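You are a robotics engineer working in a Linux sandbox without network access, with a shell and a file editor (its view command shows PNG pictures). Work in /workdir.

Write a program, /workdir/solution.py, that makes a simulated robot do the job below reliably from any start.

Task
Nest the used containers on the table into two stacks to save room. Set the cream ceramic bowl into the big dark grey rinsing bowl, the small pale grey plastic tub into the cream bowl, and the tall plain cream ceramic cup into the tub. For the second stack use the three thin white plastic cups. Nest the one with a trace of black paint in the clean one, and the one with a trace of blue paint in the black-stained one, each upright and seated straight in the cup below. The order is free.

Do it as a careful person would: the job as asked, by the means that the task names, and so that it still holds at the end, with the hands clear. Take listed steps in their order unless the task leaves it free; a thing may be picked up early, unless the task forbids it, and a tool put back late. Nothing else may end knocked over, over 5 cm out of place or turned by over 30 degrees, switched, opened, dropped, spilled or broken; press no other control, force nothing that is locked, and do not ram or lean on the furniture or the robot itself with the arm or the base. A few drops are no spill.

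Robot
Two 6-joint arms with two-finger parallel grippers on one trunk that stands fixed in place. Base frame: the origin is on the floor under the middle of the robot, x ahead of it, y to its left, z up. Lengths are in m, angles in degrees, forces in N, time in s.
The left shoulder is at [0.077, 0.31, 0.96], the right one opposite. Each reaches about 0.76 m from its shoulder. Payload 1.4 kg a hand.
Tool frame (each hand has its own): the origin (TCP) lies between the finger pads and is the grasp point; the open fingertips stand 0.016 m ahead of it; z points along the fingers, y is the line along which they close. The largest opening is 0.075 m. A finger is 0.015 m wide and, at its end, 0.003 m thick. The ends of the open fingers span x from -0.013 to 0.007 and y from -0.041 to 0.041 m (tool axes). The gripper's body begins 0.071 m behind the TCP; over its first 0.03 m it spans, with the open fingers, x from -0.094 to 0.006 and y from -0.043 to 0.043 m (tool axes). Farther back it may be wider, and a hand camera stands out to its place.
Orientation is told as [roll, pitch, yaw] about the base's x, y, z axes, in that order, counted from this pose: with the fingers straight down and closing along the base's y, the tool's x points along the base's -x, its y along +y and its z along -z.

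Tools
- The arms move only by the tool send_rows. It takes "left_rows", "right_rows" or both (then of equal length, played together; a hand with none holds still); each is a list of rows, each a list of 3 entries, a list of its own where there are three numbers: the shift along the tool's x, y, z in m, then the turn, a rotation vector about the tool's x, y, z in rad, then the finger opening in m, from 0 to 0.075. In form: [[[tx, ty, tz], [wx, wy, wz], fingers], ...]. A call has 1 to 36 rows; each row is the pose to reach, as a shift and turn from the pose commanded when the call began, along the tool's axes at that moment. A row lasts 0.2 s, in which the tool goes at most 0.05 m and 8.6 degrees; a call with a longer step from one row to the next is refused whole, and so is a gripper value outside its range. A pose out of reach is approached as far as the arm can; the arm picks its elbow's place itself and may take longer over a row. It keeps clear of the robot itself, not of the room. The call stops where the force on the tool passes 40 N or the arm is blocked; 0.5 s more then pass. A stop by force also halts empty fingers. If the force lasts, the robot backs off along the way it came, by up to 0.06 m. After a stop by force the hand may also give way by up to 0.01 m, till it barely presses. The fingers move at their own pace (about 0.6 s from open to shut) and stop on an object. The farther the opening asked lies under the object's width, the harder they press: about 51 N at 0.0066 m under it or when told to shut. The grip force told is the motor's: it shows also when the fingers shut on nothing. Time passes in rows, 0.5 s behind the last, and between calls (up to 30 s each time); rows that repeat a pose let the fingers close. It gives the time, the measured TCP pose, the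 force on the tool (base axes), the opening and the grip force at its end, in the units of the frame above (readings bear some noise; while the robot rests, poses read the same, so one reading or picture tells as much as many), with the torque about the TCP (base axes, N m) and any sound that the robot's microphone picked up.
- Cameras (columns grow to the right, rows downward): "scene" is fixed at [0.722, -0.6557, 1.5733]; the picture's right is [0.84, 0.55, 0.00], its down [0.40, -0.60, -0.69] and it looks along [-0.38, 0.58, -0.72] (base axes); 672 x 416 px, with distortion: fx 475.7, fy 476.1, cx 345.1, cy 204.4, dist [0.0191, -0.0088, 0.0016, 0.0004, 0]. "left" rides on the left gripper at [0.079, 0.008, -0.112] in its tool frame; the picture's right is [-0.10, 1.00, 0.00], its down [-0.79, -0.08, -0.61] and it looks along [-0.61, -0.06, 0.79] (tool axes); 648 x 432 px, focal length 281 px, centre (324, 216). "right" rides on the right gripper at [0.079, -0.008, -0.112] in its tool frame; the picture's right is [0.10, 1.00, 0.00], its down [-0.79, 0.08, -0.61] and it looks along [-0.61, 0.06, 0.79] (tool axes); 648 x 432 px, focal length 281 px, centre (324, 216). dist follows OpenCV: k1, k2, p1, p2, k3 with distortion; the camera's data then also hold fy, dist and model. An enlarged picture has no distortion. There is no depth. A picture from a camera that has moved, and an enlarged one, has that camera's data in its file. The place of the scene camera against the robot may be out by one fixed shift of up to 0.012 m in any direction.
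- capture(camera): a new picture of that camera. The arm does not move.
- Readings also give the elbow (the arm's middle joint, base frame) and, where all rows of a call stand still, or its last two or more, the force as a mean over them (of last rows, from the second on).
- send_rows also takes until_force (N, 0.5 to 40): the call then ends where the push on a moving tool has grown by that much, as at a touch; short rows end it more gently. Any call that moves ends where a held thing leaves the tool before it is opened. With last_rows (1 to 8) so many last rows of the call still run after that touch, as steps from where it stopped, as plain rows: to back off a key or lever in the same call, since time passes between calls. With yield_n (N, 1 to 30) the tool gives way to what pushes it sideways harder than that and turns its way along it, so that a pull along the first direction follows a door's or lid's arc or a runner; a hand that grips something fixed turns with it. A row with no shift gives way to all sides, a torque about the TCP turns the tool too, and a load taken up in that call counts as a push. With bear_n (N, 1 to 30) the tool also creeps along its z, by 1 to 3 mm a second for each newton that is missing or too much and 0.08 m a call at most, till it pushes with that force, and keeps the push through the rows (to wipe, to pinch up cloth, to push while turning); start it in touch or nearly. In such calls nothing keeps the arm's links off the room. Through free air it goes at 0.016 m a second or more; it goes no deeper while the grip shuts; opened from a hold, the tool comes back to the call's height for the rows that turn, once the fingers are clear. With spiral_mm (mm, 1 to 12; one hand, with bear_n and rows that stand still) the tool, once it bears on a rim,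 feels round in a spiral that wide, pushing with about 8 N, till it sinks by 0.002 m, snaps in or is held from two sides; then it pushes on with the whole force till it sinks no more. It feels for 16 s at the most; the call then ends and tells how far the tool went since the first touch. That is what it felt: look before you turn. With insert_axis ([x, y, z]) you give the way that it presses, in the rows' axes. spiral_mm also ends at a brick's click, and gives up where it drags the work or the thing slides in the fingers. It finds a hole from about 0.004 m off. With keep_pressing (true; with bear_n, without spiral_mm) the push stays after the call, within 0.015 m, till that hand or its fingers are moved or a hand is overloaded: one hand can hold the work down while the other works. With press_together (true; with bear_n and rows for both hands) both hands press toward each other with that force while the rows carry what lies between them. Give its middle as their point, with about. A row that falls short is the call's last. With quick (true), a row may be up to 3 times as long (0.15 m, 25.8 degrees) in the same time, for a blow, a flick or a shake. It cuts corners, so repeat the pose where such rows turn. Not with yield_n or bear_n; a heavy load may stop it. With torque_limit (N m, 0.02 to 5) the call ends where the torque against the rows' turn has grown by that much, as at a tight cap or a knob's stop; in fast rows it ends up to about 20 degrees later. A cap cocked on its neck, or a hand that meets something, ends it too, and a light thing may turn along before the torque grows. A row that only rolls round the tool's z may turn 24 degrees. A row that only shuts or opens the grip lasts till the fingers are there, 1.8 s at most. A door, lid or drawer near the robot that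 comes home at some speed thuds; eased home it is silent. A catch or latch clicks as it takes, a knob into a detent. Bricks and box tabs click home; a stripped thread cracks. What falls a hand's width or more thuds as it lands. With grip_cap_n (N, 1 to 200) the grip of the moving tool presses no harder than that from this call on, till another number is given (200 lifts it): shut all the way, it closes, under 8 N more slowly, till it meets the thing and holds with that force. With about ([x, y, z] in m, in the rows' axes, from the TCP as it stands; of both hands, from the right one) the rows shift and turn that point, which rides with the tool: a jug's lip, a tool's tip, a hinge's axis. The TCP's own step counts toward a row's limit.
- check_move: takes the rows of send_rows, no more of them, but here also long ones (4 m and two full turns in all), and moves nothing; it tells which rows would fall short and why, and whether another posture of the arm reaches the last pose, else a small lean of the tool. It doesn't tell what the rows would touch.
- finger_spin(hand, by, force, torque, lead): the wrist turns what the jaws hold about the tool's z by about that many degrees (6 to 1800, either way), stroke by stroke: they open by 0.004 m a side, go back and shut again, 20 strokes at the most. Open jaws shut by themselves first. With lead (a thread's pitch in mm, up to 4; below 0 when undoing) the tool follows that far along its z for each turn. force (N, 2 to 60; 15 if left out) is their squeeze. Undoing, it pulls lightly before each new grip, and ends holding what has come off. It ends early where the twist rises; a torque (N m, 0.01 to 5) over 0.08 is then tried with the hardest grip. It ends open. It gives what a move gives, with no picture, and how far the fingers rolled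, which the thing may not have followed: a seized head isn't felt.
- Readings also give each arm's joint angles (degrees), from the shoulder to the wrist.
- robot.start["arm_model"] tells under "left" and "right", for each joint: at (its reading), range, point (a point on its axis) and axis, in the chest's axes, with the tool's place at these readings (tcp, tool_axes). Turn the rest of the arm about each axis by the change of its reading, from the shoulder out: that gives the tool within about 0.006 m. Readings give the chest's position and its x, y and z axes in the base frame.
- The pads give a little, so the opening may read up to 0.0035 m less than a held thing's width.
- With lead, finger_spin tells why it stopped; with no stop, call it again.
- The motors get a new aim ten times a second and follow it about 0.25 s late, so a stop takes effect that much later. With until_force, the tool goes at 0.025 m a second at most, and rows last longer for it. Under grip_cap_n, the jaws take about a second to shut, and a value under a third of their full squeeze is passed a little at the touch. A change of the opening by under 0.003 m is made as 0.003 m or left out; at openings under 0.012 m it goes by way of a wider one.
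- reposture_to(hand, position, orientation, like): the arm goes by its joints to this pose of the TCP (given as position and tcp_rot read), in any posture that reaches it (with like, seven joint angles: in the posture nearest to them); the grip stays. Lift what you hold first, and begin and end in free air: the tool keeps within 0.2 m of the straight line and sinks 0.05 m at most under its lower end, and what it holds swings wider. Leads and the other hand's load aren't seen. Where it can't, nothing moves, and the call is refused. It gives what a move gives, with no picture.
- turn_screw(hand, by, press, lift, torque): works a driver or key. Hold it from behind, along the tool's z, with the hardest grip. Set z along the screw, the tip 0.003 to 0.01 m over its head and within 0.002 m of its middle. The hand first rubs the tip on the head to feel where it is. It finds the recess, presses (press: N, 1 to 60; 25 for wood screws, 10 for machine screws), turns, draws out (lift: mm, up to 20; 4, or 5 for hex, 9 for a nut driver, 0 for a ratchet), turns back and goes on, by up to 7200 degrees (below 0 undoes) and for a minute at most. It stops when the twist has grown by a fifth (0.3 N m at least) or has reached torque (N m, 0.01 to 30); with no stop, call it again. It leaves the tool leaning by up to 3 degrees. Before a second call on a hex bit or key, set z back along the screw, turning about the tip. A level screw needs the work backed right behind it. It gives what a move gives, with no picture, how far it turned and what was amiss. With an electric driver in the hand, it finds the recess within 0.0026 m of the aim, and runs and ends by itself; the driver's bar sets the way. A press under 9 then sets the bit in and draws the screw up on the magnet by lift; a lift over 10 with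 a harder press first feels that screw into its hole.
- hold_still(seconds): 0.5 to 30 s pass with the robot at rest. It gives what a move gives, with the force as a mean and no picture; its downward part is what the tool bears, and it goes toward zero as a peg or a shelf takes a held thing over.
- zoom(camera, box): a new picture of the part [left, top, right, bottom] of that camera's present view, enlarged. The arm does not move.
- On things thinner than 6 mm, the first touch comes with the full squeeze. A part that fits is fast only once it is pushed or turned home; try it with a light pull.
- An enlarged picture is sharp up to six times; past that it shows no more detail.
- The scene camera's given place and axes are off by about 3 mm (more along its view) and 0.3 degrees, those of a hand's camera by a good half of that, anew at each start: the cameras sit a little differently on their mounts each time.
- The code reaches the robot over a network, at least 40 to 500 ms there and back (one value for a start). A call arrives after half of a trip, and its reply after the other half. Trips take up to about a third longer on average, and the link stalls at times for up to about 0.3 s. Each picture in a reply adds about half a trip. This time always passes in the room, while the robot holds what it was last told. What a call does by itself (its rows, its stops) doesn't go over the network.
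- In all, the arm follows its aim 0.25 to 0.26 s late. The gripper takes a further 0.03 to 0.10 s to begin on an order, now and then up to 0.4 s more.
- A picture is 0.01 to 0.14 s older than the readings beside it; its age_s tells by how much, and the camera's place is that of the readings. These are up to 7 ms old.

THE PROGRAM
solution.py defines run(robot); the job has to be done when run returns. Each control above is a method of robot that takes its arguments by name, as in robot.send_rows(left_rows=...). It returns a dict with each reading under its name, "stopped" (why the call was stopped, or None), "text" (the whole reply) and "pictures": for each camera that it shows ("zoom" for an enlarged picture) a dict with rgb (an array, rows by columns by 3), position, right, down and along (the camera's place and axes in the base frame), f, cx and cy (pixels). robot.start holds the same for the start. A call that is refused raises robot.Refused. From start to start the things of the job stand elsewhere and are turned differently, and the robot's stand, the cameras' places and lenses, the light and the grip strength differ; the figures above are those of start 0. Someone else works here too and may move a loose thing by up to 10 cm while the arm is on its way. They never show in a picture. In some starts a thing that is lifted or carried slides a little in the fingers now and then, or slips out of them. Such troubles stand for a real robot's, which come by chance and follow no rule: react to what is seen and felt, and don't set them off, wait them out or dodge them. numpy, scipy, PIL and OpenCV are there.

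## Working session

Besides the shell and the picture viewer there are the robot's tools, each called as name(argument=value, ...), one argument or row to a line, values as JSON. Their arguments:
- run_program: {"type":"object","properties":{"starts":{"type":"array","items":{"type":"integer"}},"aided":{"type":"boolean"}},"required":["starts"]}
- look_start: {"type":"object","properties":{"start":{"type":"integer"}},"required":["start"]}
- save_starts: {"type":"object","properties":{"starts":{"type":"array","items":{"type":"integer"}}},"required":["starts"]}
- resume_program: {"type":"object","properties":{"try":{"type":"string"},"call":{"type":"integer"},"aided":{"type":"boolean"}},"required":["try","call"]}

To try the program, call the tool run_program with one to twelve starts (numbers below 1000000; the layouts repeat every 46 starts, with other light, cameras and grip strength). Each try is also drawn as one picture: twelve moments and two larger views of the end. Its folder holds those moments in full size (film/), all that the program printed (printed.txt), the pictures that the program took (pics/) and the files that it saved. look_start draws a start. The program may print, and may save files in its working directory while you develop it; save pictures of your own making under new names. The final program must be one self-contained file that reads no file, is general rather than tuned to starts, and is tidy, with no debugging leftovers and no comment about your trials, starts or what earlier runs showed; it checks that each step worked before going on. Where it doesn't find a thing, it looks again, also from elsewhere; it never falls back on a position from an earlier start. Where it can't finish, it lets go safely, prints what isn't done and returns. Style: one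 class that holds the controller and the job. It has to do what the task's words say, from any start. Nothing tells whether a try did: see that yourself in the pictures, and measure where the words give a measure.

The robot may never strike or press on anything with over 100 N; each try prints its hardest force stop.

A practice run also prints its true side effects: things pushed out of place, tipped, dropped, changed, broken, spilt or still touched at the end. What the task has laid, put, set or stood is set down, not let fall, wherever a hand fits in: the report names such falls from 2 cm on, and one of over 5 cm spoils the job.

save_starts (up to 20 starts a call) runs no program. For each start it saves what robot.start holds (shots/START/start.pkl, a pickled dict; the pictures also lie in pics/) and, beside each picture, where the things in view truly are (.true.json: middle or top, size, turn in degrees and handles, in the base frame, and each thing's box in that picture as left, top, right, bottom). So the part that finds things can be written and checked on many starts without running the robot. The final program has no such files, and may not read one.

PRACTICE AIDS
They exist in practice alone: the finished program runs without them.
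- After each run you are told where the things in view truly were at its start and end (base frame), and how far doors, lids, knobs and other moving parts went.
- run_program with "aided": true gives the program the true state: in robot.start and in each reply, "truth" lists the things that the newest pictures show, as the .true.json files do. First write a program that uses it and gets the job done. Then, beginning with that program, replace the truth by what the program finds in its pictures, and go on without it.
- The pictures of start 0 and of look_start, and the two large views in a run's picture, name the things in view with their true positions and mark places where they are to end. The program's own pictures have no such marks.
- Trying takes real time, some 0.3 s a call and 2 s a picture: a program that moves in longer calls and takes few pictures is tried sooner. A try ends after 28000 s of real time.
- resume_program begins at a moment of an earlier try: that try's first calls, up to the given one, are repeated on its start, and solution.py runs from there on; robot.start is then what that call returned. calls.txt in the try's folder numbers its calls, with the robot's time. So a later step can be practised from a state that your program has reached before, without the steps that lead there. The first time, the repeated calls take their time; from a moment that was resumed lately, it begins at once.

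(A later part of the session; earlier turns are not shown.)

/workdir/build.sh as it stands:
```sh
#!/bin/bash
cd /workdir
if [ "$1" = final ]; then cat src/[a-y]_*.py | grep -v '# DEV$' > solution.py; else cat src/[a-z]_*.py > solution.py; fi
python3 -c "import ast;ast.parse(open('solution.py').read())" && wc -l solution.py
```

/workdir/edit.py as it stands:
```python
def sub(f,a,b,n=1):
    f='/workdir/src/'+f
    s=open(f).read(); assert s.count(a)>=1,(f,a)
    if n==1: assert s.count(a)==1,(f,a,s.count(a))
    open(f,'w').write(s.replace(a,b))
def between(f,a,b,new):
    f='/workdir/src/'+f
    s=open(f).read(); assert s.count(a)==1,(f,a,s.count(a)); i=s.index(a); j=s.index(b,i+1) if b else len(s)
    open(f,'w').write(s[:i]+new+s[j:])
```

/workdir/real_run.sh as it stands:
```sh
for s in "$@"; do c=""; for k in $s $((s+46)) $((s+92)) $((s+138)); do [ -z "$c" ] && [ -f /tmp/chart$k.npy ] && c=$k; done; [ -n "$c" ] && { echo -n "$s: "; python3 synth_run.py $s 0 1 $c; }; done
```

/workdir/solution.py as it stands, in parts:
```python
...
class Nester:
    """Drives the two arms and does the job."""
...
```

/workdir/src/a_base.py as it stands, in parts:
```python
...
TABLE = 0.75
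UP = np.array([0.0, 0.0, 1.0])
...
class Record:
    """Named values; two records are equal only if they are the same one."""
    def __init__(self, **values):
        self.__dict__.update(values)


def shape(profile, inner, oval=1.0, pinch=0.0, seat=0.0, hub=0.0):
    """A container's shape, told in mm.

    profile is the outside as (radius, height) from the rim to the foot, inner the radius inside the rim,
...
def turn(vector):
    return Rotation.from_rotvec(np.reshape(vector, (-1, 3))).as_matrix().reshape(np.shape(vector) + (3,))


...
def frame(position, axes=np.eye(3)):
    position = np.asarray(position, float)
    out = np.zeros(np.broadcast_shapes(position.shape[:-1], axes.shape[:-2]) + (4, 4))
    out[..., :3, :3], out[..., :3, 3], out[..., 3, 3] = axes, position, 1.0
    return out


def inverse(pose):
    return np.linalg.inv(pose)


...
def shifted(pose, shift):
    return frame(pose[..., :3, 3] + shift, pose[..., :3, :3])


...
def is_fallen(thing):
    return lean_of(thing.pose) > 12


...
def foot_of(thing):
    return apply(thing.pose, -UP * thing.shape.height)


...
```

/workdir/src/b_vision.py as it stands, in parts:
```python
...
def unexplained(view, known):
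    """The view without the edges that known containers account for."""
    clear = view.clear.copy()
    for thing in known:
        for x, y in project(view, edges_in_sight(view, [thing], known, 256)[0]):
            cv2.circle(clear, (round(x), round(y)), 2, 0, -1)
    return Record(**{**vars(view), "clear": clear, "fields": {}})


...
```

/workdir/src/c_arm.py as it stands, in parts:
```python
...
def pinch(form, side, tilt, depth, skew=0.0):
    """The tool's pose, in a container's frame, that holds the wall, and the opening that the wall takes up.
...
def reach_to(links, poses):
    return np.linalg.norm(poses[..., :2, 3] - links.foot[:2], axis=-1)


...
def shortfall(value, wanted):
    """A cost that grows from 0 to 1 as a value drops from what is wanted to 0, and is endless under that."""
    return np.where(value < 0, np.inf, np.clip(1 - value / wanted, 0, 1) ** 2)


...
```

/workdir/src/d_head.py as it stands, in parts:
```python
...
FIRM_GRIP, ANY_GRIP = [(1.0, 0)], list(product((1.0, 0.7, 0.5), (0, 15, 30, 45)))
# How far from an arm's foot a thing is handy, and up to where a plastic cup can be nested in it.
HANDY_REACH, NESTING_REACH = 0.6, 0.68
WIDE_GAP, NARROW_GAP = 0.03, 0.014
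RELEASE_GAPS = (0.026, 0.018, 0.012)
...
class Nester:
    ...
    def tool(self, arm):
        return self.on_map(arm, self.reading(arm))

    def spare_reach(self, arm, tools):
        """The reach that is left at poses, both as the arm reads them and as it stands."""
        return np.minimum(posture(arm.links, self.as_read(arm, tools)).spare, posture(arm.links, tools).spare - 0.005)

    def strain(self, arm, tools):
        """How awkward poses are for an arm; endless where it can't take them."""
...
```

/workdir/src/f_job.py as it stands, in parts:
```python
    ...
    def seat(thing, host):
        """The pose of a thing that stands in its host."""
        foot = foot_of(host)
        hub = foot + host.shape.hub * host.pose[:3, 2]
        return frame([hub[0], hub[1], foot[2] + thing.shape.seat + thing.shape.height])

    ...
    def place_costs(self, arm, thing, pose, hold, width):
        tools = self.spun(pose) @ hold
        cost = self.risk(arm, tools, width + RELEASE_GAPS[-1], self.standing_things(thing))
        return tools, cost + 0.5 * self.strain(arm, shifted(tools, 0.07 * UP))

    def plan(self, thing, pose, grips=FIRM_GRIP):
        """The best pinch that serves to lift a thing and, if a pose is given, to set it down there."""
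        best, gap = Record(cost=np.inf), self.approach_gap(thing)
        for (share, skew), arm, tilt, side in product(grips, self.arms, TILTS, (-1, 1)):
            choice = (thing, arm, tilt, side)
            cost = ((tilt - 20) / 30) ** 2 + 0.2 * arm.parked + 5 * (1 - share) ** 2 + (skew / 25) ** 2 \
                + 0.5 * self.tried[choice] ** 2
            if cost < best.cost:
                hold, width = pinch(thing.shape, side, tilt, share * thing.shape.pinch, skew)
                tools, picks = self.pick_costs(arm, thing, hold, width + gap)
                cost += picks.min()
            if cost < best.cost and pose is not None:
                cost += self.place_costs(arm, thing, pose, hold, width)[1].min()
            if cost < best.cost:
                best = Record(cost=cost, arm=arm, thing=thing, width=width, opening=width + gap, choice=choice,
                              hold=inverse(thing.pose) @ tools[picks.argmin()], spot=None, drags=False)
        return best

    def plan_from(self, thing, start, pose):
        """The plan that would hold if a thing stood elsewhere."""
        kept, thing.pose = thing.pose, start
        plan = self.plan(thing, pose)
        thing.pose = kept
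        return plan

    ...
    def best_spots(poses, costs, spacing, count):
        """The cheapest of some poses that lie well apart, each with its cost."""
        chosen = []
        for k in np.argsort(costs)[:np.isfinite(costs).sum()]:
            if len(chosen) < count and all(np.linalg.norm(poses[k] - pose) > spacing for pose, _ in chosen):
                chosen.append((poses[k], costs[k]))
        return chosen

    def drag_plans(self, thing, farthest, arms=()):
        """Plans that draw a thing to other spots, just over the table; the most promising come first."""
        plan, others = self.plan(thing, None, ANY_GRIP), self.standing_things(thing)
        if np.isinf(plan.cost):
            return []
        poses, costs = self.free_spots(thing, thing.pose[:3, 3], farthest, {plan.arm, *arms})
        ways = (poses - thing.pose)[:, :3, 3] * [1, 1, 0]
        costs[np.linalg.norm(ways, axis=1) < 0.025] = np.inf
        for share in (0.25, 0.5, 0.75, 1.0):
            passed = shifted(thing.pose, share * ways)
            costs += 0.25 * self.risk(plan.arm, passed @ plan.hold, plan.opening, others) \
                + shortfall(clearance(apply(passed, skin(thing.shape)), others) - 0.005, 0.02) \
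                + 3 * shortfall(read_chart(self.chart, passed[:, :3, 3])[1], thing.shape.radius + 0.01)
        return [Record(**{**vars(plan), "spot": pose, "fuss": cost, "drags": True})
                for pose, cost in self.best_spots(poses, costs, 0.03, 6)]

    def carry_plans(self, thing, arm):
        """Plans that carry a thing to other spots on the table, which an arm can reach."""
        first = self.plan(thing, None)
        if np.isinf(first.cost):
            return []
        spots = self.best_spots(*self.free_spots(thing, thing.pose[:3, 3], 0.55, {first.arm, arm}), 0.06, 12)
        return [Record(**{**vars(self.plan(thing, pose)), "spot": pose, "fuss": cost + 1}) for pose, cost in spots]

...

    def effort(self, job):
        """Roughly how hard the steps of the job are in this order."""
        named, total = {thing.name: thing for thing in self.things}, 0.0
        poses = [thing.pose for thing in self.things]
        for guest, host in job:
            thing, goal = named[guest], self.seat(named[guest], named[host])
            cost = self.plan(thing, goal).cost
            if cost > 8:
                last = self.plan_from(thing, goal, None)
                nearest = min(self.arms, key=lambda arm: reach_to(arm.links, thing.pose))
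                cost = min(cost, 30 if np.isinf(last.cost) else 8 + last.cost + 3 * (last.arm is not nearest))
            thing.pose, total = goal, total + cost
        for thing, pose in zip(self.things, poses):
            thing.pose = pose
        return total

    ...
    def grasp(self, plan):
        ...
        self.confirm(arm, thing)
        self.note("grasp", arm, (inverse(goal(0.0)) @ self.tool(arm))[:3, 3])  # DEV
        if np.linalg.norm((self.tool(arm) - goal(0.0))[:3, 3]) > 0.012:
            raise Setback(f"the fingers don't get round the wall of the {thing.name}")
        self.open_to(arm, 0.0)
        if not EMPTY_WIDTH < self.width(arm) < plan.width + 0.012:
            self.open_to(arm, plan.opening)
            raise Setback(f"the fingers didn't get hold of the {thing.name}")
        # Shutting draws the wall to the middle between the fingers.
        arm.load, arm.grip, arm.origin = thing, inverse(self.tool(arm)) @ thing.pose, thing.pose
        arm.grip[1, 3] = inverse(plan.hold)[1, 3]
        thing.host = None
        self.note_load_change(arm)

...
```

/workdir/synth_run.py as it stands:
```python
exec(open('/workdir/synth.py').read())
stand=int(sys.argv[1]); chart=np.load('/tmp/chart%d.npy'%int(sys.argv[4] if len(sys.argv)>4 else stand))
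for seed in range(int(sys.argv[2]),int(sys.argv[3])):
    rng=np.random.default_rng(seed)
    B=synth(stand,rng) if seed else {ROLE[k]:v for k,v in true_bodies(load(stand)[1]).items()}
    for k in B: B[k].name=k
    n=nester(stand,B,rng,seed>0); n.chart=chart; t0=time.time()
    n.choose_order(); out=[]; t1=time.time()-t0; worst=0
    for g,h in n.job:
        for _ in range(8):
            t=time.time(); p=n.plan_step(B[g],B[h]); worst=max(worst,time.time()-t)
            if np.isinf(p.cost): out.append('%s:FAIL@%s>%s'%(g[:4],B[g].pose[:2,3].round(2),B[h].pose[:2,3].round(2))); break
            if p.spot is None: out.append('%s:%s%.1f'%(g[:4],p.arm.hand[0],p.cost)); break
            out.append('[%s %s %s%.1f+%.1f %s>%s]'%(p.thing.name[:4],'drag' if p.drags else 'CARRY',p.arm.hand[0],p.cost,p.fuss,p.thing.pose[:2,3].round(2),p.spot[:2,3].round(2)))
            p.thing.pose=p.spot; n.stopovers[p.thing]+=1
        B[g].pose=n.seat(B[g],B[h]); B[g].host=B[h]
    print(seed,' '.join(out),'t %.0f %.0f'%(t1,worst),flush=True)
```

```bash
cd /workdir; cat > /tmp/ed4.py <<'EOF'
from edit import *
sub('d_head.py','''# How far from an arm's foot a thing is handy, and up to where a plastic cup can be nested in it.
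HANDY_REACH, NESTING_REACH = 0.6, 0.68
''','''# How far from an arm's foot a thing is handy, and from where on it may be too far to nest a plastic cup in it.
HANDY_REACH, NESTING_REACH = 0.6, 0.67
# A load may sag in the fingers, which then have to point more steeply down and so reach less far.
SAG = frame(np.zeros(3), turn(np.radians([0.0, 5.0, 0.0])))
''')
sub('f_job.py','''        return tools, cost + 0.5 * self.strain(arm, shifted(tools, 0.07 * UP))
''','''        sagged = np.minimum(shortfall(self.spare_reach(arm, tools @ SAG) - 0.003, 0.02), 1)
        return tools, cost + 0.5 * self.strain(arm, shifted(tools, 0.07 * UP)) + 1.5 * sagged
''')
sub('f_job.py','''                best = Record(cost=cost, arm=arm, thing=thing, width=width, opening=width + gap, choice=choice,
                              hold=inverse(thing.pose) @ tools[picks.argmin()], spot=None, drags=False)
''','''                chosen = inverse(thing.pose) @ tools[picks.argmin()]
                square = chosen @ inverse(hold) @ pinch(thing.shape, side, tilt, share * thing.shape.pinch)[0]
                best = Record(cost=cost, arm=arm, thing=thing, width=width, opening=width + gap, choice=choice,
                              hold=chosen, shut_hold=square, spot=None, drags=False)
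''')
sub('f_job.py','''        # Shutting draws the wall to the middle between the fingers.
        arm.load, arm.grip, arm.origin = thing, inverse(self.tool(arm)) @ thing.pose, thing.pose
        arm.grip[1, 3] = inverse(plan.hold)[1, 3]
        thing.host = None
''','''        # Shutting turns the wall square to the fingers and draws it to the middle between them.
        arm.load, arm.origin = thing, thing.pose
        arm.grip = inverse(self.tool(arm)) @ thing.pose @ plan.hold @ inverse(plan.shut_hold)
        arm.grip[1, 3] = inverse(plan.shut_hold)[1, 3]
        thing.pose, thing.host = self.tool(arm) @ arm.grip, None
''')
between('f_job.py','''        return [Record(**{**vars(self.plan(thing, pose))''','''    def effort(''','''        plans = [self.plan(thing, pose).but(spot=pose, fuss=cost + 1) for pose, cost in spots]
        return [plan for plan in plans if np.isfinite(plan.cost)]

    def plan_stopover(self, thing, goal, limit):
        """The best plan that brings a thing to a spot from which its goal costs less than a limit; else None."""
        last, best, least = self.plan_from(thing, goal, None), None, np.inf
        if last.cost >= limit or self.stopovers[thing] > 3:
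            return None
        for plan in self.drag_plans(thing, 0.125, [last.arm]) + self.carry_plans(thing, last.arm):
            # A drag out of an awkward place is of use even if another stopover has to follow it.
            onward = min(self.plan_from(thing, plan.spot, goal).cost, 12 if plan.drags and plan.cost > 3 else np.inf)
            cost = plan.cost + plan.fuss + onward
            if max(plan.cost, onward) < limit and cost < least:
                best, least = plan, cost
        return best

    def plan_step(self, thing, host):
        """The plan for the next grip: to nest a thing, or first to bring it or its host to a handier spot."""
        goal = self.seat(thing, host)
        direct = self.plan(thing, goal)
        if direct.cost < 7 or is_fallen(thing) or foot_of(thing)[2] > TABLE + 0.008:
            return direct
        plan = self.plan_stopover(thing, goal, direct.cost - 2)
        far = all(reach_to(arm.links, host.pose) > NESTING_REACH for arm in self.arms)
        may_move = host.kind == "cup" and not host.host and self.stopovers[host] < (2 if np.isinf(direct.cost) else 1)
        if not plan and far and may_move:
            plan = next(iter(self.drag_plans(host, 0.038)), None)
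        return plan or direct

''')
sub('f_job.py','''        return [Record(**{**vars(plan), "spot": pose, "fuss": cost, "drags": True})
                for pose, cost in self.best_spots(poses, costs, 0.03, 6)]
''','''        return [plan.but(spot=pose, fuss=cost, drags=True) for pose, cost in self.best_spots(poses, costs, 0.03, 6)]
''')
sub('a_base.py','''        self.__dict__.update(values)
''','''        self.__dict__.update(values)

    def but(self, **changes):
        """A copy in which some values are changed."""
        return Record(**{**vars(self), **changes})
''')
sub('b_vision.py','''Record(**{**vars(view), "clear": clear, "fields": {}})''','''view.but(clear=clear, fields={})''')
EOF
python3 /tmp/ed4.py; ./build.sh
(python3 synth_run.py 31 0 12 > /tmp/s1.txt &  (bash real_run.sh 6 8 24 28 30 7 22 29 14 10; python3 synth_run.py 24 1 8) > /tmp/s2.txt; wait); cat /tmp/s1.txt /tmp/s2.txt
```

```text
1980 solution.py
0 [blac drag r6.2+2.6 [ 0.79 -0.27]>[ 0.68 -0.26]] blac:r2.6 blue:r5.2 bowl:r1.6 tub:l0.5 mug:l1.9 t 4 8
1 bowl:r1.4 tub:l0.9 mug:l1.8 blac:r11.7 [blue drag r6.9+2.7 [ 0.8 -0.3]>[ 0.68 -0.26]] blue:r11.6 t 6 21
2 bowl:r1.6 tub:l0.9 mug:l2.1 [clea drag r4.2+2.7 [ 0.76 -0.13]>[ 0.72 -0.14]] blac:r3.7 [blue drag r10.1+4.7 [ 0.81 -0.23]>[ 0.69 -0.26]] blue:r3.5 t 5 19
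3 bowl:r1.6 tub:l0.5 mug:l1.7 blac:r3.9 [blue drag r7.0+2.6 [ 0.79 -0.21]>[ 0.67 -0.21]] blue:r4.5 t 4 8
4 bowl:r1.8 tub:l0.6 mug:l3.2 [clea drag r10.4+8.6 [ 0.76 -0.05]>[ 0.74 -0.07]] blac:r11.9 blue:r12.7 t 6 21
5 bowl:r1.5 tub:l0.7 mug:l4.2 blac:r5.3 [blue drag r5.5+2.3 [ 0.78 -0.22]>[ 0.66 -0.22]] blue:r5.6 t 5 19
6 bowl:l1.6 tub:l0.9 mug:l4.9 blac:r3.9 [blue drag r9.5+4.6 [ 0.81 -0.26]>[ 0.68 -0.26]] blue:r4.6 t 5 8
7 bowl:r1.6 tub:l0.7 mug:l3.1 blac:r4.4 [blue drag r10.4+4.7 [ 0.8  -0.28]>[ 0.68 -0.26]] blue:r4.5 t 5 8
8 bowl:r1.4 tub:l0.5 mug:l2.2 [clea drag r7.3+6.7 [ 0.76 -0.08]>[ 0.74 -0.09]] blac:r10.1 [blue drag r6.8+2.5 [ 0.79 -0.18]>[ 0.67 -0.21]] blue:r10.4 t 5 21
9 bowl:r1.6 tub:l0.6 mug:l3.0 blac:FAIL@[ 0.6  -0.22]>[ 0.76 -0.07] [blue drag r6.0+2.7 [ 0.79 -0.31]>[ 0.68 -0.26]] blue:FAIL@[ 0.68 -0.26]>[ 0.76 -0.07] t 6 19
10 bowl:r1.7 tub:l0.4 mug:l2.0 blac:r1.7 blue:r5.5 t 4 0
11 bowl:r1.6 tub:l0.4 mug:l2.2 [clea drag r3.6+2.4 [ 0.74 -0.07]>[ 0.7  -0.09]] blac:r2.3 blue:r6.3 t 5 19
6: 0 bowl:l1.5 [tub drag l5.3+2.6 [0.76 0.16]>[0.7  0.26]] tub:l1.0 mug:r1.4 blac:r0.2 blue:r0.3 t 3 16
8: 0 bowl:l2.0 [tub drag l5.1+2.2 [0.76 0.16]>[0.67 0.23]] tub:l0.7 mug:r1.3 blac:r0.2 blue:l0.2 t 3 15
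24: 0 bowl:l1.9 [tub drag l5.1+2.7 [0.76 0.16]>[0.71 0.27]] tub:l1.2 mug:r1.4 blac:r0.2 blue:r0.4 t 4 15
28: 0 bowl:r1.7 tub:l0.5 mug:l4.5 blac:r1.7 [blue drag r9.5+2.4 [ 0.81 -0.28]>[ 0.68 -0.28]] blue:r2.2 t 4 8
30: 0 bowl:r1.6 tub:l0.5 mug:l4.0 blac:r0.7 [blue drag r8.7+2.7 [ 0.79 -0.16]>[ 0.68 -0.22]] blue:r0.7 t 4 7
7: 0 bowl:l1.4 tub:l0.4 mug:r5.0 blac:r0.2 blue:r0.2 t 3 0
22: 0 bowl:l1.4 tub:l0.5 mug:r5.1 blac:r0.3 blue:r0.4 t 3 0
29: 0 bowl:l1.4 tub:l0.4 mug:l4.6 blac:r0.2 blue:r0.2 t 3 0
14: 0 bowl:l1.4 tub:l0.5 mug:r3.8 blac:r0.6 blue:r0.7 t 4 0
10: 0 bowl:l1.4 tub:l0.5 mug:r3.9 blac:r0.2 blue:r0.2 t 3 0
1 [bowl drag l3.9+1.8 [0.8  0.33]>[0.68 0.33]] bowl:l1.7 tub:l6.5 mug:r1.0 blac:r0.2 blue:r0.3 t 4 16
2 bowl:l1.4 [tub drag l7.0+3.4 [0.76 0.16]>[0.71 0.27]] tub:l1.3 mug:r1.7 blac:r0.3 blue:r0.2 t 4 14
3 bowl:l3.5 [tub drag l7.1+4.2 [0.76 0.16]>[0.72 0.27]] tub:l1.5 mug:r1.5 blac:l0.2 blue:r0.2 t 3 15
4 bowl:l3.3 [tub drag l6.0+4.8 [0.76 0.16]>[0.74 0.17]] tub:l5.6 mug:r1.8 blac:r0.3 blue:r0.2 t 4 6
5 bowl:l1.7 [tub drag l6.9+5.0 [0.76 0.16]>[0.7  0.26]] tub:l1.5 mug:r2.3 blac:r0.2 blue:r0.3 t 4 15
6 bowl:l1.8 [tub drag l5.7+2.8 [0.76 0.16]>[0.69 0.25]] tub:l0.9 mug:r1.3 blac:r0.2 blue:r0.2 t 3 16
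7 bowl:l1.8 tub:l6.4 mug:r1.3 blac:r0.2 blue:r0.2 t 3 0
```

```bash
cd /workdir; cat > exp_relay.py <<'EOF'


# experiment: hand-over by carrying (layout 31), and a long draw of the host (layout 30)
_choose, _step = Nester.choose_order, Nester.plan_step
def _basin(self): return next(t for t in self.things if t.kind == 'basin').pose[:2, 3]
def choose_order(self):
    if np.linalg.norm(_basin(self) - [0.494, -0.07]) > 0.025: _choose(self)
def plan_step(self, thing, host):
    if np.linalg.norm(_basin(self) - [0.539, 0.021]) < 0.025 and host.name == 'clean cup' and not self.stopovers[host]:
        plans = self.drag_plans(host, 0.1)
        far = [p for p in plans if np.linalg.norm((p.spot - host.pose)[:2, 3]) > 0.065]
        if far: return far[0]
    return _step(self, thing, host)
Nester.choose_order, Nester.plan_step = choose_order, plan_step
EOF
./build.sh && cat exp_relay.py >> solution.py
```

```text
1980 solution.py
```

run_program(
  starts=[31,76,8,74,52],
  aided=true,
)

```text
start 31: the program ran to its end; ended at 811 s after 540 calls; force stops 0; side effects: none; picture: runs/040_start31/film.png
truly, at the start (base frame, m): blank bowl middle [0.279, 0.136, 0.778], turned -120.0 degrees; grey rinsing bowl middle [0.494, -0.07, 0.782], turned -57.0 degrees; shard tub middle [0.481, 0.198, 0.78], turned -45.0 degrees; blank cup middle [0.727, 0.161, 0.795], turned 5.0 degrees; black paint cup middle [0.794, -0.269, 0.778], turned 102.0 degrees; mixing cup middle [0.663, -0.004, 0.778], turned 38.0 degrees; blue paint cup middle [0.742, -0.105, 0.778], turned 164.0 degrees; kitchen scale tare button middle [0.565, 0.238, 0.769], slid to -0.0 (shut 0.0, open 0.002); rubber stamp middle [0.346, 0.46, 0.789], turned -45.0 degrees; kitchen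 scale middle [0.58, 0.339, 0.759], turned -41.0 degrees; wooden stirring stick middle [0.629, 0.219, 0.754], turned 45.0 degrees
truly, at the end (base frame, m): blank bowl middle [0.494, -0.07, 0.785], turned -133.0 degrees; grey rinsing bowl middle [0.494, -0.07, 0.782], turned -57.0 degrees; shard tub middle [0.495, -0.072, 0.802], turned -79.0 degrees; blank cup middle [0.494, -0.07, 0.821], turned -31.0 degrees; black paint cup middle [0.673, -0.003, 0.81], turned 80.0 degrees; mixing cup middle [0.673, -0.003, 0.778], turned 44.0 degrees; blue paint cup middle [0.673, -0.003, 0.842], turned -137.0 degrees; rubber stamp middle [0.346, 0.46, 0.789], turned -45.0 degrees; order ticket middle [0.431, 0.544, 0.751], its own corners [[0.356, 0.528, 0.75], [0.423, 0.468, 0.75], [0.507, 0.561, 0.75], [0.44, 0.621, 0.75]], 100% lying open
truly, parts that move: kitchen scale tare button slides from 0 (shut) to 2 (open) mm: -0 at the start, -0 to -0 on the way, -0 at the end; lilac turntable turns from 0 (shut) to 360 (open) degrees: -0 at the start, -0 to -0 on the way, -0 at the end
  regain c43 ['cup'] [763. -94. 768.] lean 0 truth [0, 0, 0] 0
Setback: the blue cup catches on the black cup.
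  at c416 t612
Setback: the blue cup can't be set into the black cup as it is held.
  at c430 t636
Setback: the blue cup can't be set into the black cup as it is held.
  at c487 t740
END [('bowl', 0.8), ('black', 0.0), ('mug', 5.5), ('tub', 4.9), ('blue', 0.0)] truth [('tub', 5), ('mug', 5)]
END t810 calls 540 cpu 137

start 76: the program ran to its end; ended at 425 s after 263 calls; force stops 0; side effects: mixing cup was pushed out of place; picture: runs/040_start76/film.png
truly, at the start (base frame, m): blank bowl middle [0.347, 0.098, 0.778], turned 144.0 degrees; grey rinsing bowl middle [0.539, 0.021, 0.782], turned -135.0 degrees; shard tub middle [0.481, 0.198, 0.78], turned -45.0 degrees; blank cup middle [0.764, 0.129, 0.795], turned 153.0 degrees; black paint cup middle [0.658, -0.255, 0.778], turned 129.0 degrees; mixing cup middle [0.632, -0.12, 0.778], turned -136.0 degrees; blue paint cup middle [0.79, -0.165, 0.778], turned -134.0 degrees; kitchen scale tare button middle [0.565, 0.238, 0.769], slid to -0.0 (shut 0.0, open 0.002); rubber stamp middle [0.346, 0.46, 0.789], turned -45.0 degrees; kitchen scale middle [0.58, 0.339, 0.759], turned -41.0 degrees; wooden stirring stick middle [0.629, 0.219, 0.754], turned 45.0 degrees
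truly, at the end (base frame, m): blank bowl middle [0.541, 0.018, 0.789], turned 80.0 degrees; grey rinsing bowl middle [0.542, 0.019, 0.782], turned -134.0 degrees; shard tub middle [0.544, 0.019, 0.806], turned -66.0 degrees; blank cup middle [0.543, 0.019, 0.825], turned 147.0 degrees; black paint cup middle [0.565, -0.145, 0.809], turned 165.0 degrees; mixing cup middle [0.565, -0.145, 0.778], turned -137.0 degrees; blue paint cup middle [0.564, -0.145, 0.841], turned -144.0 degrees
truly, parts that move: kitchen scale tare button slides from 0 (shut) to 2 (open) mm: -0 at the start, -0 to -0 on the way, -0 at the end; lilac turntable turns from 0 (shut) to 360 (open) degrees: -0 at the start, -0 to -0 on the way, -0 at the end
END [('mug', 3.6), ('tub', 4.5), ('bowl', 6.2), ('blue', 0.0), ('black', 0.0)] truth [('bowl', 3), ('tub', 4), ('mug', 4), ('blue', 2)]
END t423 calls 263 cpu 51

start 8: the program ran to its end; ended at 410 s after 266 calls; force stops 0; side effects: none; picture: runs/040_start8/film.png
truly, at the start (base frame, m): blank bowl middle [0.7, 0.373, 0.778], turned 4.0 degrees; grey rinsing bowl middle [0.552, 0.103, 0.782], turned 128.0 degrees; shard tub middle [0.764, 0.156, 0.78], turned -135.0 degrees; blank cup middle [0.65, -0.131, 0.795], turned 54.0 degrees; black paint cup middle [0.368, 0.064, 0.778], turned 76.0 degrees; mixing cup middle [0.392, -0.069, 0.778], turned 173.0 degrees; blue paint cup middle [0.269, -0.163, 0.778], turned 19.0 degrees; blank tile middle [0.071, -0.354, 0.754], turned -135.0 degrees; leopard spotted pot middle [0.396, -0.449, 0.845], turned -135.0 degrees
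truly, at the end (base frame, m): blank bowl middle [0.558, 0.109, 0.785], turned -30.0 degrees; grey rinsing bowl middle [0.558, 0.109, 0.782], turned 125.0 degrees; shard tub middle [0.561, 0.109, 0.802], turned -133.0 degrees; blank cup middle [0.559, 0.108, 0.821], turned 82.0 degrees; black paint cup middle [0.393, -0.07, 0.809], turned 51.0 degrees; mixing cup middle [0.393, -0.07, 0.778], turned 175.0 degrees; blue paint cup middle [0.393, -0.07, 0.842], turned -13.0 degrees; foam dabber middle [0.275, -0.622, 0.756], turned -29.0 degrees; water jug middle [0.163, -0.841, 0.822], turned -125.0 degrees; blank tile middle [0.071, -0.354, 0.754], turned -135.0 degrees; paint bottle middle [0.29, -0.788, 0.824], turned -145.0 degrees; leopard spotted pot middle [0.396, -0.449, 0.845], turned -135.0 degrees; blank plate middle [0.0, -0.792, 0.76], turned -135.0 degrees; lilac turntable middle [0.378, -0.454, 0.782], turned to -0.0 degrees (shut 0.0, open 360.0); banding wheel middle [0.378, -0.454, 0.761], turned -135.0 degrees; small test tile middle [0.442, -0.669, 0.752], turned -117.0 degrees
truly, parts that move: lilac turntable turns from 0 (shut) to 360 (open) degrees: -0 at the start, -0 to -0 on the way, -0 at the end; kitchen scale tare button slides from 0 (shut) to 2 (open) mm: -0 at the start, -0 to -0 on the way, -0 at the end
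Setback: the bowl is no longer where it was.
  at c28 t52
  regain c41 ['bowl'] [692. 305. 776.] lean 0 truth [0.685, 0.3, 0.778] 0
END [('mug', 5.4), ('blue', 0.0), ('black', 0.0), ('tub', 3.3), ('bowl', 1.2)] truth [('tub', 6), ('mug', 6)]
END t409 calls 266 cpu 55

start 74: the program ran to its end; ended at 469 s after 339 calls; force stops 0; side effects: none; picture: runs/040_start74/film.png
truly, at the start (base frame, m): blank bowl middle [0.339, 0.113, 0.778], turned -116.0 degrees; grey rinsing bowl middle [0.512, -0.029, 0.782], turned -148.0 degrees; shard tub middle [0.481, 0.198, 0.78], turned -45.0 degrees; blank cup middle [0.777, 0.171, 0.795], turned -34.0 degrees; black paint cup middle [0.603, -0.235, 0.778], turned -69.0 degrees; mixing cup middle [0.699, -0.119, 0.778], turned -81.0 degrees; blue paint cup middle [0.808, -0.275, 0.778], turned -3.0 degrees; kitchen scale tare button middle [0.565, 0.239, 0.769], slid to -0.0 (shut 0.0, open 0.002); rubber stamp middle [0.346, 0.46, 0.789], turned -45.0 degrees; wooden stirring stick middle [0.629, 0.219, 0.754], turned 45.0 degrees; kitchen scale middle [0.58, 0.34, 0.759], turned -41.0 degrees
truly, at the end (base frame, m): blank bowl middle [0.517, -0.03, 0.786], turned 163.0 degrees; grey rinsing bowl middle [0.515, -0.031, 0.782], turned -147.0 degrees; shard tub middle [0.515, -0.033, 0.803], turned -83.0 degrees; blank cup middle [0.515, -0.031, 0.822], turned -85.0 degrees; black paint cup middle [0.702, -0.115, 0.809], turned -45.0 degrees; mixing cup middle [0.702, -0.115, 0.778], turned -78.0 degrees; blue paint cup middle [0.702, -0.115, 0.841], turned 49.0 degrees; rubber stamp middle [0.346, 0.46, 0.789], turned -45.0 degrees; order ticket middle [0.431, 0.545, 0.751],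 its own corners [[0.356, 0.528, 0.75], [0.423, 0.468, 0.75], [0.506, 0.561, 0.75], [0.439, 0.621, 0.75]], 100% lying open
truly, parts that move: kitchen scale tare button slides from 0 (shut) to 2 (open) mm: -0 at the start, -0 to -0 on the way, -0 at the end; lilac turntable turns from 0 (shut) to 360 (open) degrees: -0 at the start, -0 to -0 on the way, -0 at the end
END [('mug', 2.5), ('bowl', 1.5), ('black', 0.0), ('tub', 3.4), ('blue', 0.0)] truth [('bowl', 3), ('tub', 3), ('mug', 3)]
END t468 calls 339 cpu 67

start 52: the program ran to its end; ended at 402 s after 255 calls; force stops 0; side effects: none; picture: runs/040_start52/film.png
truly, at the start (base frame, m): blank bowl middle [0.674, 0.286, 0.778], turned -28.0 degrees; grey rinsing bowl middle [0.549, 0.109, 0.782], turned -63.0 degrees; shard tub middle [0.764, 0.156, 0.78], turned -135.0 degrees; blank cup middle [0.641, -0.271, 0.795], turned 37.0 degrees; black paint cup middle [0.315, -0.049, 0.778], turned 81.0 degrees; mixing cup middle [0.475, -0.105, 0.778], turned -8.0 degrees; blue paint cup middle [0.31, -0.193, 0.778], turned 30.0 degrees; leopard spotted pot middle [0.396, -0.449, 0.845], turned -135.0 degrees
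truly, at the end (base frame, m): blank bowl middle [0.55, 0.111, 0.785], turned -63.0 degrees; grey rinsing bowl middle [0.55, 0.11, 0.782], turned -63.0 degrees; shard tub middle [0.553, 0.111, 0.802], turned -112.0 degrees; blank cup middle [0.551, 0.11, 0.821], turned 88.0 degrees; black paint cup middle [0.476, -0.103, 0.809], turned 61.0 degrees; mixing cup middle [0.476, -0.103, 0.778], turned -9.0 degrees; blue paint cup middle [0.475, -0.103, 0.841], turned 7.0 degrees; foam dabber middle [0.275, -0.622, 0.756], turned -29.0 degrees; blank tile middle [-0.021, -0.445, 0.754], turned -135.0 degrees; water jug middle [0.163, -0.841, 0.822], turned -125.0 degrees; paint bottle middle [0.29, -0.788, 0.824], turned -145.0 degrees; leopard spotted pot middle [0.396, -0.449, 0.845], turned -135.0 degrees; blank plate middle [0.0, -0.792, 0.76], turned -135.0 degrees; lilac turntable middle [0.378, -0.454, 0.782], turned to -0.0 degrees (shut 0.0, open 360.0); banding wheel middle [0.378, -0.454, 0.761], turned -135.0 degrees; small test tile middle [0.442, -0.669, 0.752], turned -117.0 degrees
truly, parts that move: lilac turntable turns from 0 (shut) to 360 (open) degrees: -0 at the start, -0 to -0 on the way, -0 at the end; kitchen scale tare button slides from 0 (shut) to 2 (open) mm: -0 at the start, -0 to -0 on the way, -0 at the end
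END [('mug', 4.3), ('blue', 0.0), ('black', 0.0), ('bowl', 1.8), ('tub', 4.0)] truth [('bowl', 1), ('tub', 4), ('mug', 4), ('blue', 1)]
END t400 calls 255 cpu 57
```

```bash
cd /workdir && ls && wc -l src/*.py && cat build.sh && cat runs/040_start31/log.txt | cut -c1-200 | tail -120
```

```text
__pycache__
aimstat.py
aimstat2.py
body_fit.py
body_fit2.py
body_plot.py
build.sh
burst.py
burst2.py
chart_test.py
dev.py
diag.py
droop.py
edit.py
exp_drop.py
exp_inject.py
exp_relay.py
far_host.py
final_v1.py
final_v2.py
final_v3.py
griptest.py
griptest2.py
griptest3.py
inhost_plan.py
joints.py
kin.py
lagfit.py
lagseq.pkl
lagstat.py
layouts.py
lg.sh
lying_plan.py
mont.py
near_plan.py
near_view.py
offline_plan.py
paint.pkl
paint2.py
painttest.py
pics
real_run.sh
route_diag.py
route_test.py
runs
shots
solution.py
spare.py
src
src_bak_0633
src_old
src_v3
start0
synth.py
synth_run.py
synth_stat.py
tools_common.py
tumtest.py
  161 src/a_base.py
  399 src/b_vision.py
  194 src/c_arm.py
  235 src/d_head.py
  337 src/e_see.py
  503 src/f_job.py
  151 src/z_dev.py
 1980 total
#!/bin/bash
cd /workdir
if [ "$1" = final ]; then cat src/[a-y]_*.py | grep -v '# DEV$' > solution.py; else cat src/[a-z]_*.py > solution.py; fi
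python3 -c "import ast;ast.parse(open('solution.py').read())" && wc -l solution.py
        c399 down [-25.6 -12.3   5.6  18. ] F [4. 2. 2.]
        c400 down [-21.3 -10.1   4.9  18. ] F [-7. -4.  3.]
        c400 caught [-21.3 -10.1  22.9] F [-7. -4.  3.]
        c401 down [-25.9 -11.5  -8.   31.7] F [3. 2. 0.]
        c402 down [-32.4 -14.4  -7.7  31.7] F [7. 3. 1.]
        c403 down [-37.1 -18.3  -7.5  31.7] F [-4. -2. -3.]
c404 t600 r hover:1595 sup0.38/150 d[-0.3  0.3  0.3] [-0.  0. -0.] w4.1 g59 F[-4. -2. -3.] | grip0.69/132 [ 0.1  0.3 -0.4] [ 0.2 -0.1 -1. ] lean1.8 z0.8429 black@[666.  -7.] z0.785 t10 y75 clean@[671.
     place black cup True 0.43/124 [-3.  -1.7 -0.4]
        c405 down [-29.4 -15.1  -1.2  31.7] F [7. 4. 1.]
        c406 down [-28.6 -13.6  -2.7  31.7] F [ 4.  2. -1.]
        c407 down [-28.6 -13.7  -2.5  31.7] F [-0.  0. -1.]
c408 t604 r hover:1595 sup0.56/150 d[-1.3 -0.3 -1.5] [-0.1  0.3 -0. ] w4.1 g59 F[-0.  0. -1.] | grip0.67/132 [ 0.1  0.3 -1. ] [ 0.5 -0.5 -0.1] lean0.3 z0.8461 black@[673.  -2.] z0.783 t0 y80 clean@[67
     place black cup True 0.63/133 [ 0.7  0.4 -0.4]
        c409 down [-30.8 -14.7  -3.1  31.7] F [ 1.  0. -1.]
        c410 down [-30.  -14.    2.4  31.7] F [-7. -2. -1.]
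        c411 down [-33.4 -15.4   0.1  31.7] F [-3. -1. -2.]
c412 t608 r hover:1595 sup0.61/153 d[-1.3 -0.8  0.5] [ 0.2 -0.4  0.1] w4.1 g59 F[-3. -1. -2.] | grip0.67/132 [ 0.   0.2 -0.4] [ 0.3  0.1 -0.1] lean0.3 z0.8500 blue@[638. -16.] z0.846 t1 y-175
     place black cup True 0.63/134 [-0.6 -0.3  0.3]
        c413 down [-32.6 -15.    7.5  31.7] F [-12.  -4.  -3.]
        c414 down [-30.6 -14.8   6.7  31.7] F [4. 2. 1.]
        c415 down [-33.2 -16.4  -5.4  31.7] F [-5. -2. -1.]
c416 t612 r hover:1595 sup0.60/151 d[-0.2 -0.4  0.4] [-0.  -0.1  0. ] w4.1 g59 F[-5. -2. -1.] | grip0.68/132 [-0.  -0.   0.4] [-0.   0.3 -0.1] lean0.5 z0.8441 blue@[639. -17.] z0.840 t1 y-175
     place black cup True 0.63/127 [ 0.2  0.1 -0.3]
Setback: the blue cup catches on the black cup.
  at c416 t612
c420 t622 r put_down:1662 sup0.46/366 d[-4.2 -6.8 -0.5] [ 0.1 -0.1 -1.3] w3.7 g58 F[ 8.  1. -1.] | grip0.80/130 [-0.3 -0.5  1.8] [-0.9 -5.2  0.8] lean5.9 z0.7956 blue@[ 647. -200.] z0.793 t5 y-179
   REL blue cup truth [ 152. -126.]
        c423 touch [3.7 7.4] F [ 3.  0. -0.]
        c424 touch [0.9 6.6] F [ 0. -1.  2.]
        c425 touch [4.1 2.5] F [-0. -1.  1.]
        c426 touch [0.5 1.9] F [0. 0. 1.]
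c430 t636 r leave_standing:1678 sup0.57/601 d[-3.1  1.1  0.4] [-0.1  0.2 -1.2] w29.6 g0 F[ 5. -0. -1.] blue@[ 649. -197.] z0.751 t0 y-177
     place blue cup True 0.64/158 [ 1.3  1.  -0.8]
Setback: the blue cup can't be set into the black cup as it is held.
  at c430 t636
PLAN blue cup ('blue cup', 'right', 30, -1, 0.23, 'carry', array([ 651.4, -192.5]), array([407., 113.])) cpu 17.2
c433 t657 r grasp:1520 sup0.65/327 d[-3.6 -1.1  0.7] [0.9 0.2 0. ] w32.6 g0 F[-1. -0.  1.] 
     place blue cup True 0.64/174 [ 0.3  0.2 -0.1]
c436 t661 r grasp:1523 sup0.57/183 d[-1.4  2.7 -2.4] [-0.  -0.1  0.1] w32.6 g0 F[-4.  1.  1.] 
     place blue cup True 0.60/163 [-0.2 -0.1  0.2]
c439 t664 r grasp:1527 sup0.61/148 d[-0.1 -0.3 -0.3] [-0.1 -0.1  0. ] w32.6 g0 F[0. 0. 2.] 
     place blue cup True 0.61/147 [-0. -0.  0.]
        c439 grasp [-0.3  0.1 -0.4] F [0. 0. 2.]
c443 t669 r advance:1753 sup0.63/28 d[ 0. -0.  0.] [-0.  0.  0.] w4.1 g58 F[ 9.  1. -0.] | grip0.68/116 [-3.5 -0.4  2.2] [0.  1.2 1.3] lean1.8 z0.7902 blue@[ 654. -198.] z0.790 t2 y177
c447 t682 r put_down:1662 sup0.54/466 d[-4.6  2.9  3.6] [ 0.8 -1.1  0.8] w4.1 g58 F[-1.  0.  1.] | grip0.69/115 [ 0.9 -0.8 -1. ] [-0.4 -1.8  0.7] lean4.7 z0.8094 blue@[402. 109.] z0.801 t3 y-143
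   REL blue cup truth [-92. 172.]
        c450 touch [0.3 8.2] F [-4. -4.  2.]
        c451 touch [0.2 8. ] F [-3. -2.  2.]
        c452 touch [0.2 7.9] F [-2. -2.  3.]
c456 t695 r leave_standing:1678 sup0.54/734 d[-1.4 -0.8 -2.9] [-1.9 -0.7  0.3] w30.0 g0 F[ 2.  2. -1.] blue@[407. 107.] z0.751 t0 y-144
     place blue cup True 0.68/173 [-0.8 -0.7  1.6]
PLAN blue cup ('blue cup', 'left', 60, -1, 4.38, 'carry', array([408.6, 115.7]), False) cpu 1.0
c462 t710 l grasp:1520 sup0.53/661 d[-4.   1.6 -0.1] [-1.2 -0.8  1.5] w35.5 g0 F[-0. -0.  4.] 
     place blue cup True 0.67/151 [-0.8  0.7  0.5]
c465 t714 l grasp:1523 sup0.59/334 d[-0.6  0.1 -0.1] [ 0.2 -0.6  0. ] w35.5 g0 F[-3.  2.  2.] 
     place blue cup True 0.68/168 [ 0.1 -0.   0. ]
c469 t718 l grasp:1527 sup0.48/190 d[-0.3  0.8  1.3] [-0.2  0.1  0.1] w35.5 g0 F[ 1. -1.  0.] 
     place blue cup True 0.55/81 [ 3.2 -1.4  0.8]
        c469 grasp [-0.  -0.3 -2.8] F [ 1. -1.  0.]
c473 t723 l advance:1753 sup0.45/99 d[-1.4  0.8 -0.2] [0.3 0.2 0.1] w5.6 g59 F[ 0. -0. -4.] | grip0.81/68 [ 1.  -0.7 -1.1] [-0.8 -5.7  0.7] lean5.0 z0.7857 blue@[409. 107.] z0.785 t7 y-144
c477 t727 l put_down:1662 sup0.52/197 d[ 0.7 -0.   2.9] [ 0.1 -0.3  0.1] w5.6 g59 F[-1.  3.  3.] | grip0.74/75 [0.1 0.6 0. ] [-0.3 -1.6  0.6] lean2.5 z0.7987 blue@[412. 114.] z0.794 t2 y-133
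   REL blue cup truth [-87. 185.]
        c480 touch [3.5 4.1] F [0. 1. 3.]
        c481 touch [-0.3  4.4] F [-1.  1.  3.]
        c482 touch [-0.1  4.5] F [-0. -0.  3.]
        c483 touch [0.1 4.4] F [-1.  0.  4.]
c487 t740 l leave_standing:1678 sup0.52/715 d[-1.2 -1.2 -3. ] [-0.8 -0.1  0.6] w31.4 g0 F[ 5. -3. -2.] blue@[413. 112.] z0.751 t0 y-139
     place blue cup True 0.71/146 [-1.4  0.5  0.7]
Setback: the blue cup can't be set into the black cup as it is held.
  at c487 t740
PLAN blue cup ('blue cup', 'left', 60, 1, 4.57, 'carry', array([415.3, 119.4]), False) cpu 0.8
c490 t744 l grasp:1520 sup0.49/679 d[-0.7  1.3 -0.2] [-0.5 -0.3  0. ] w35.5 g0 F[-0. -2.  4.] 
     place blue cup True 0.64/156 [-0.6  0.3  0.4]
c493 t747 l grasp:1523 sup0.54/379 d[ 1.6  1.3 -0.1] [ 0.  -0.6 -0.3] w35.5 g0 F[-1.  2.  2.] 
     place blue cup True 0.60/169 [-0.5  0.4  0.1]
c496 t751 l grasp:1527 sup0.64/184 d[ 0.2 -0.1  0.8] [-0.4 -0.2 -0.2] w35.5 g0 F[0. 0. 2.] 
     place blue cup True 0.48/78 [ 0.8 -0.8  1.2]
        c496 grasp [ 0.6 -0.1 -0.1] F [0. 0. 2.]
c499 t755 l advance:1753 sup0.66/92 d[-0.3 -0.4 -0.4] [-0.4  0.1 -0. ] w6.7 g59 F[ 0.  1. -4.] | grip0.72/66 [ 0.8  1.1 -3.3] [ 0.9 -2.6 -0.2] lean2.0 z0.7795 blue@[405. 115.] z0.779 t2 y-145
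c503 t760 l place:1610 sup0.54/146 d[-0.2  2.8  0.9] [ 0.7 -0.2  0.2] w6.7 g59 F[-5.  2.  1.] | grip0.75/66 [-0.2  0.6  0.1] [ 0.4 -0.5 -0.7] lean0.5 z0.8700 blue@[587.  66.] z0.869 t1 y-137
     place black cup True 0.55/142 [ 1.3 -0.6 -0.8]
c507 t770 l place:1612 sup0.52/110 d[ 2.   2.3 -1.5] [ 0.8  0.  -0.2] w6.7 g59 F[-4.  2.  0.] | grip0.75/66 [0.  0.1 0. ] [ 0.3 -0.2 -0.2] lean0.7 z0.8658 blue@[674.   2.] z0.864 t0 y-136
     place black cup True 0.54/108 [-0.6  0.6 -0.3]
        c508 down [ 0.8 -0.3 -2.3 38.7] F [-4.  3.  0.]
c509 t773 l place:1614 sup0.57/103 d[1.4 0.  0.4] [0.2 0.3 0. ] w6.7 g59 F[-4.  3.  0.] | grip0.71/66 [ 0.1  0.  -0.4] [ 0.7 -0.3  0.6] lean0.6 z0.8528 blue@[674.  -2.] z0.850 t1 y-136
     place black cup True 0.58/103 [-0.2  0.   0.3]
        c510 bias [1.2 0.3 0. ] F [-4.  3.  0.]
        c511 down [-0.5  0.9 -7.9 31.7] F [ 6. -2.  0.]
        c512 down [-0.9  0.5 -8.7 31.7] F [-6.  3. -2.]
        c513 down [-0.9 -0.8 -1.  31.7] F [15. -8. -2.]
c514 t778 l hover:1595 sup0.59/106 d[-0.1 -0.4 -0.6] [ 0.  0. -0.] w6.7 g59 F[15. -8. -2.] | grip0.73/67 [-0.  -0.   0.6] [-0.1  0.6  0.2] lean0.7 z0.8471 blue@[671.  -3.] z0.845 t1 y-136
     place black cup True 0.60/107 [-0.1  0.   0.2]
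        c515 down [-1.2 -0.4  0.9 31.7] F [ 5. -3. -1.]
        c516 down [ 0.6 -1.   2.3 31.7] F [ 8. -3. -1.]
c517 t781 l hover:1595 sup0.60/105 d[-0.1 -0.7  0.6] [-0. -0. -0.] w6.7 g59 F[ 8. -3. -1.] | grip0.71/67 [-0.   0.1 -0.1] [ 0.1 -0.   0.2] lean0.6 z0.8506 blue@[672.  -3.] z0.848 t2 y-136
     place black cup True 0.60/106 [-0.   0.1  0. ]
        c518 down [ 0.3 -1.   5.5 31.7] F [-2.  0. -1.]
        c519 down [ 0.5 -0.5  4.2 31.7] F [ 2. -1.  2.]
        c520 down [ 0.9  0.2  3.7 31.7] F [ 5. -3.  0.]
c521 t785 l hover:1595 sup0.62/103 d[-0.2 -1.   0.5] [-0.1 -0.  -0. ] w6.7 g59 F[ 5. -3.  0.] | grip0.71/67 [-0.  -0.  -0.2] [ 0.2 -0.2  0. ] lean0.7 z0.8520 blue@[672.  -3.] z0.849 t2 y-136
     place black cup True 0.61/103 [-0.1  0.1  0. ]
        c522 down [ 0.9 -1.2  6.  28. ] F [-10.   5.  -0.]
        c523 down [ 0.1 -0.3 -0.9 28. ] F [-8.  4. -1.]
        c524 down [-0.1 -0.1  3.2 23. ] F [-2.  1.  1.]
        c525 down [-0.1 -0.2  0.7 18. ] F [ 0. -1.  2.]
        c526 down [-0.3  0.2 -0.6 13. ] F [-1. -1.  1.]
        c527 down [ 0.2 -0.6  0.9  8. ] F [ 7. -3.  0.]
c528 t792 l place:1625 sup0.44/176 d[-0.6  1.2 -0.1] [0.1 0.3 0. ] w6.7 g59 F[ 7. -3.  0.] | grip0.68/38 [-0.6 -0.6  0.9] [-0.3 -0.1 -0.1] lean0.3 z0.8245 black@[672.  -2.] z0.783 t1 y80 blue@[671.  -
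   REL blue cup truth [-1.  0.]
        c529 touch [2.3 5.4] F [-2.  1.  2.]
        c530 touch [2.8 2.6] F [-3.  1.  2.]
        c531 touch [1.  1.6] F [-9.  4.  2.]
c535 t803 l place:1629 sup0.65/180 d[3.  1.2 1. ] [-0.   0.1  0.6] w32.6 g0 F[ 8. -4.  1.] black@[673.  -3.] z0.783 t0 y80 clean@[673.  -3.] z0.751 t0 y44 blue@[673.  -3.] z0.815 t0 y-137
        c535 seat [ 0.4 -0.  32.8  1.1 67.7] F [ 8. -4.  1.]
     place mug True 0.51/501 [ 5.5 -2.   0.8]
        c539 seat [ 0.2  2.2  1.7  5.5 87.9] F [-2.  0. -0.]
     place blue cup True 0.72/332 [-2.1 -4.7 -0.6]
        c540 seat [ 1.2 -0.9 33.3  0.8 73.3] F [-2.  0. -0.]
END [('bowl', 0.8), ('black', 0.0), ('mug', 5.5), ('tub', 4.9), ('blue', 0.0)] truth [('tub', 5), ('mug', 5)]
END t810 calls 540 cpu 137
```

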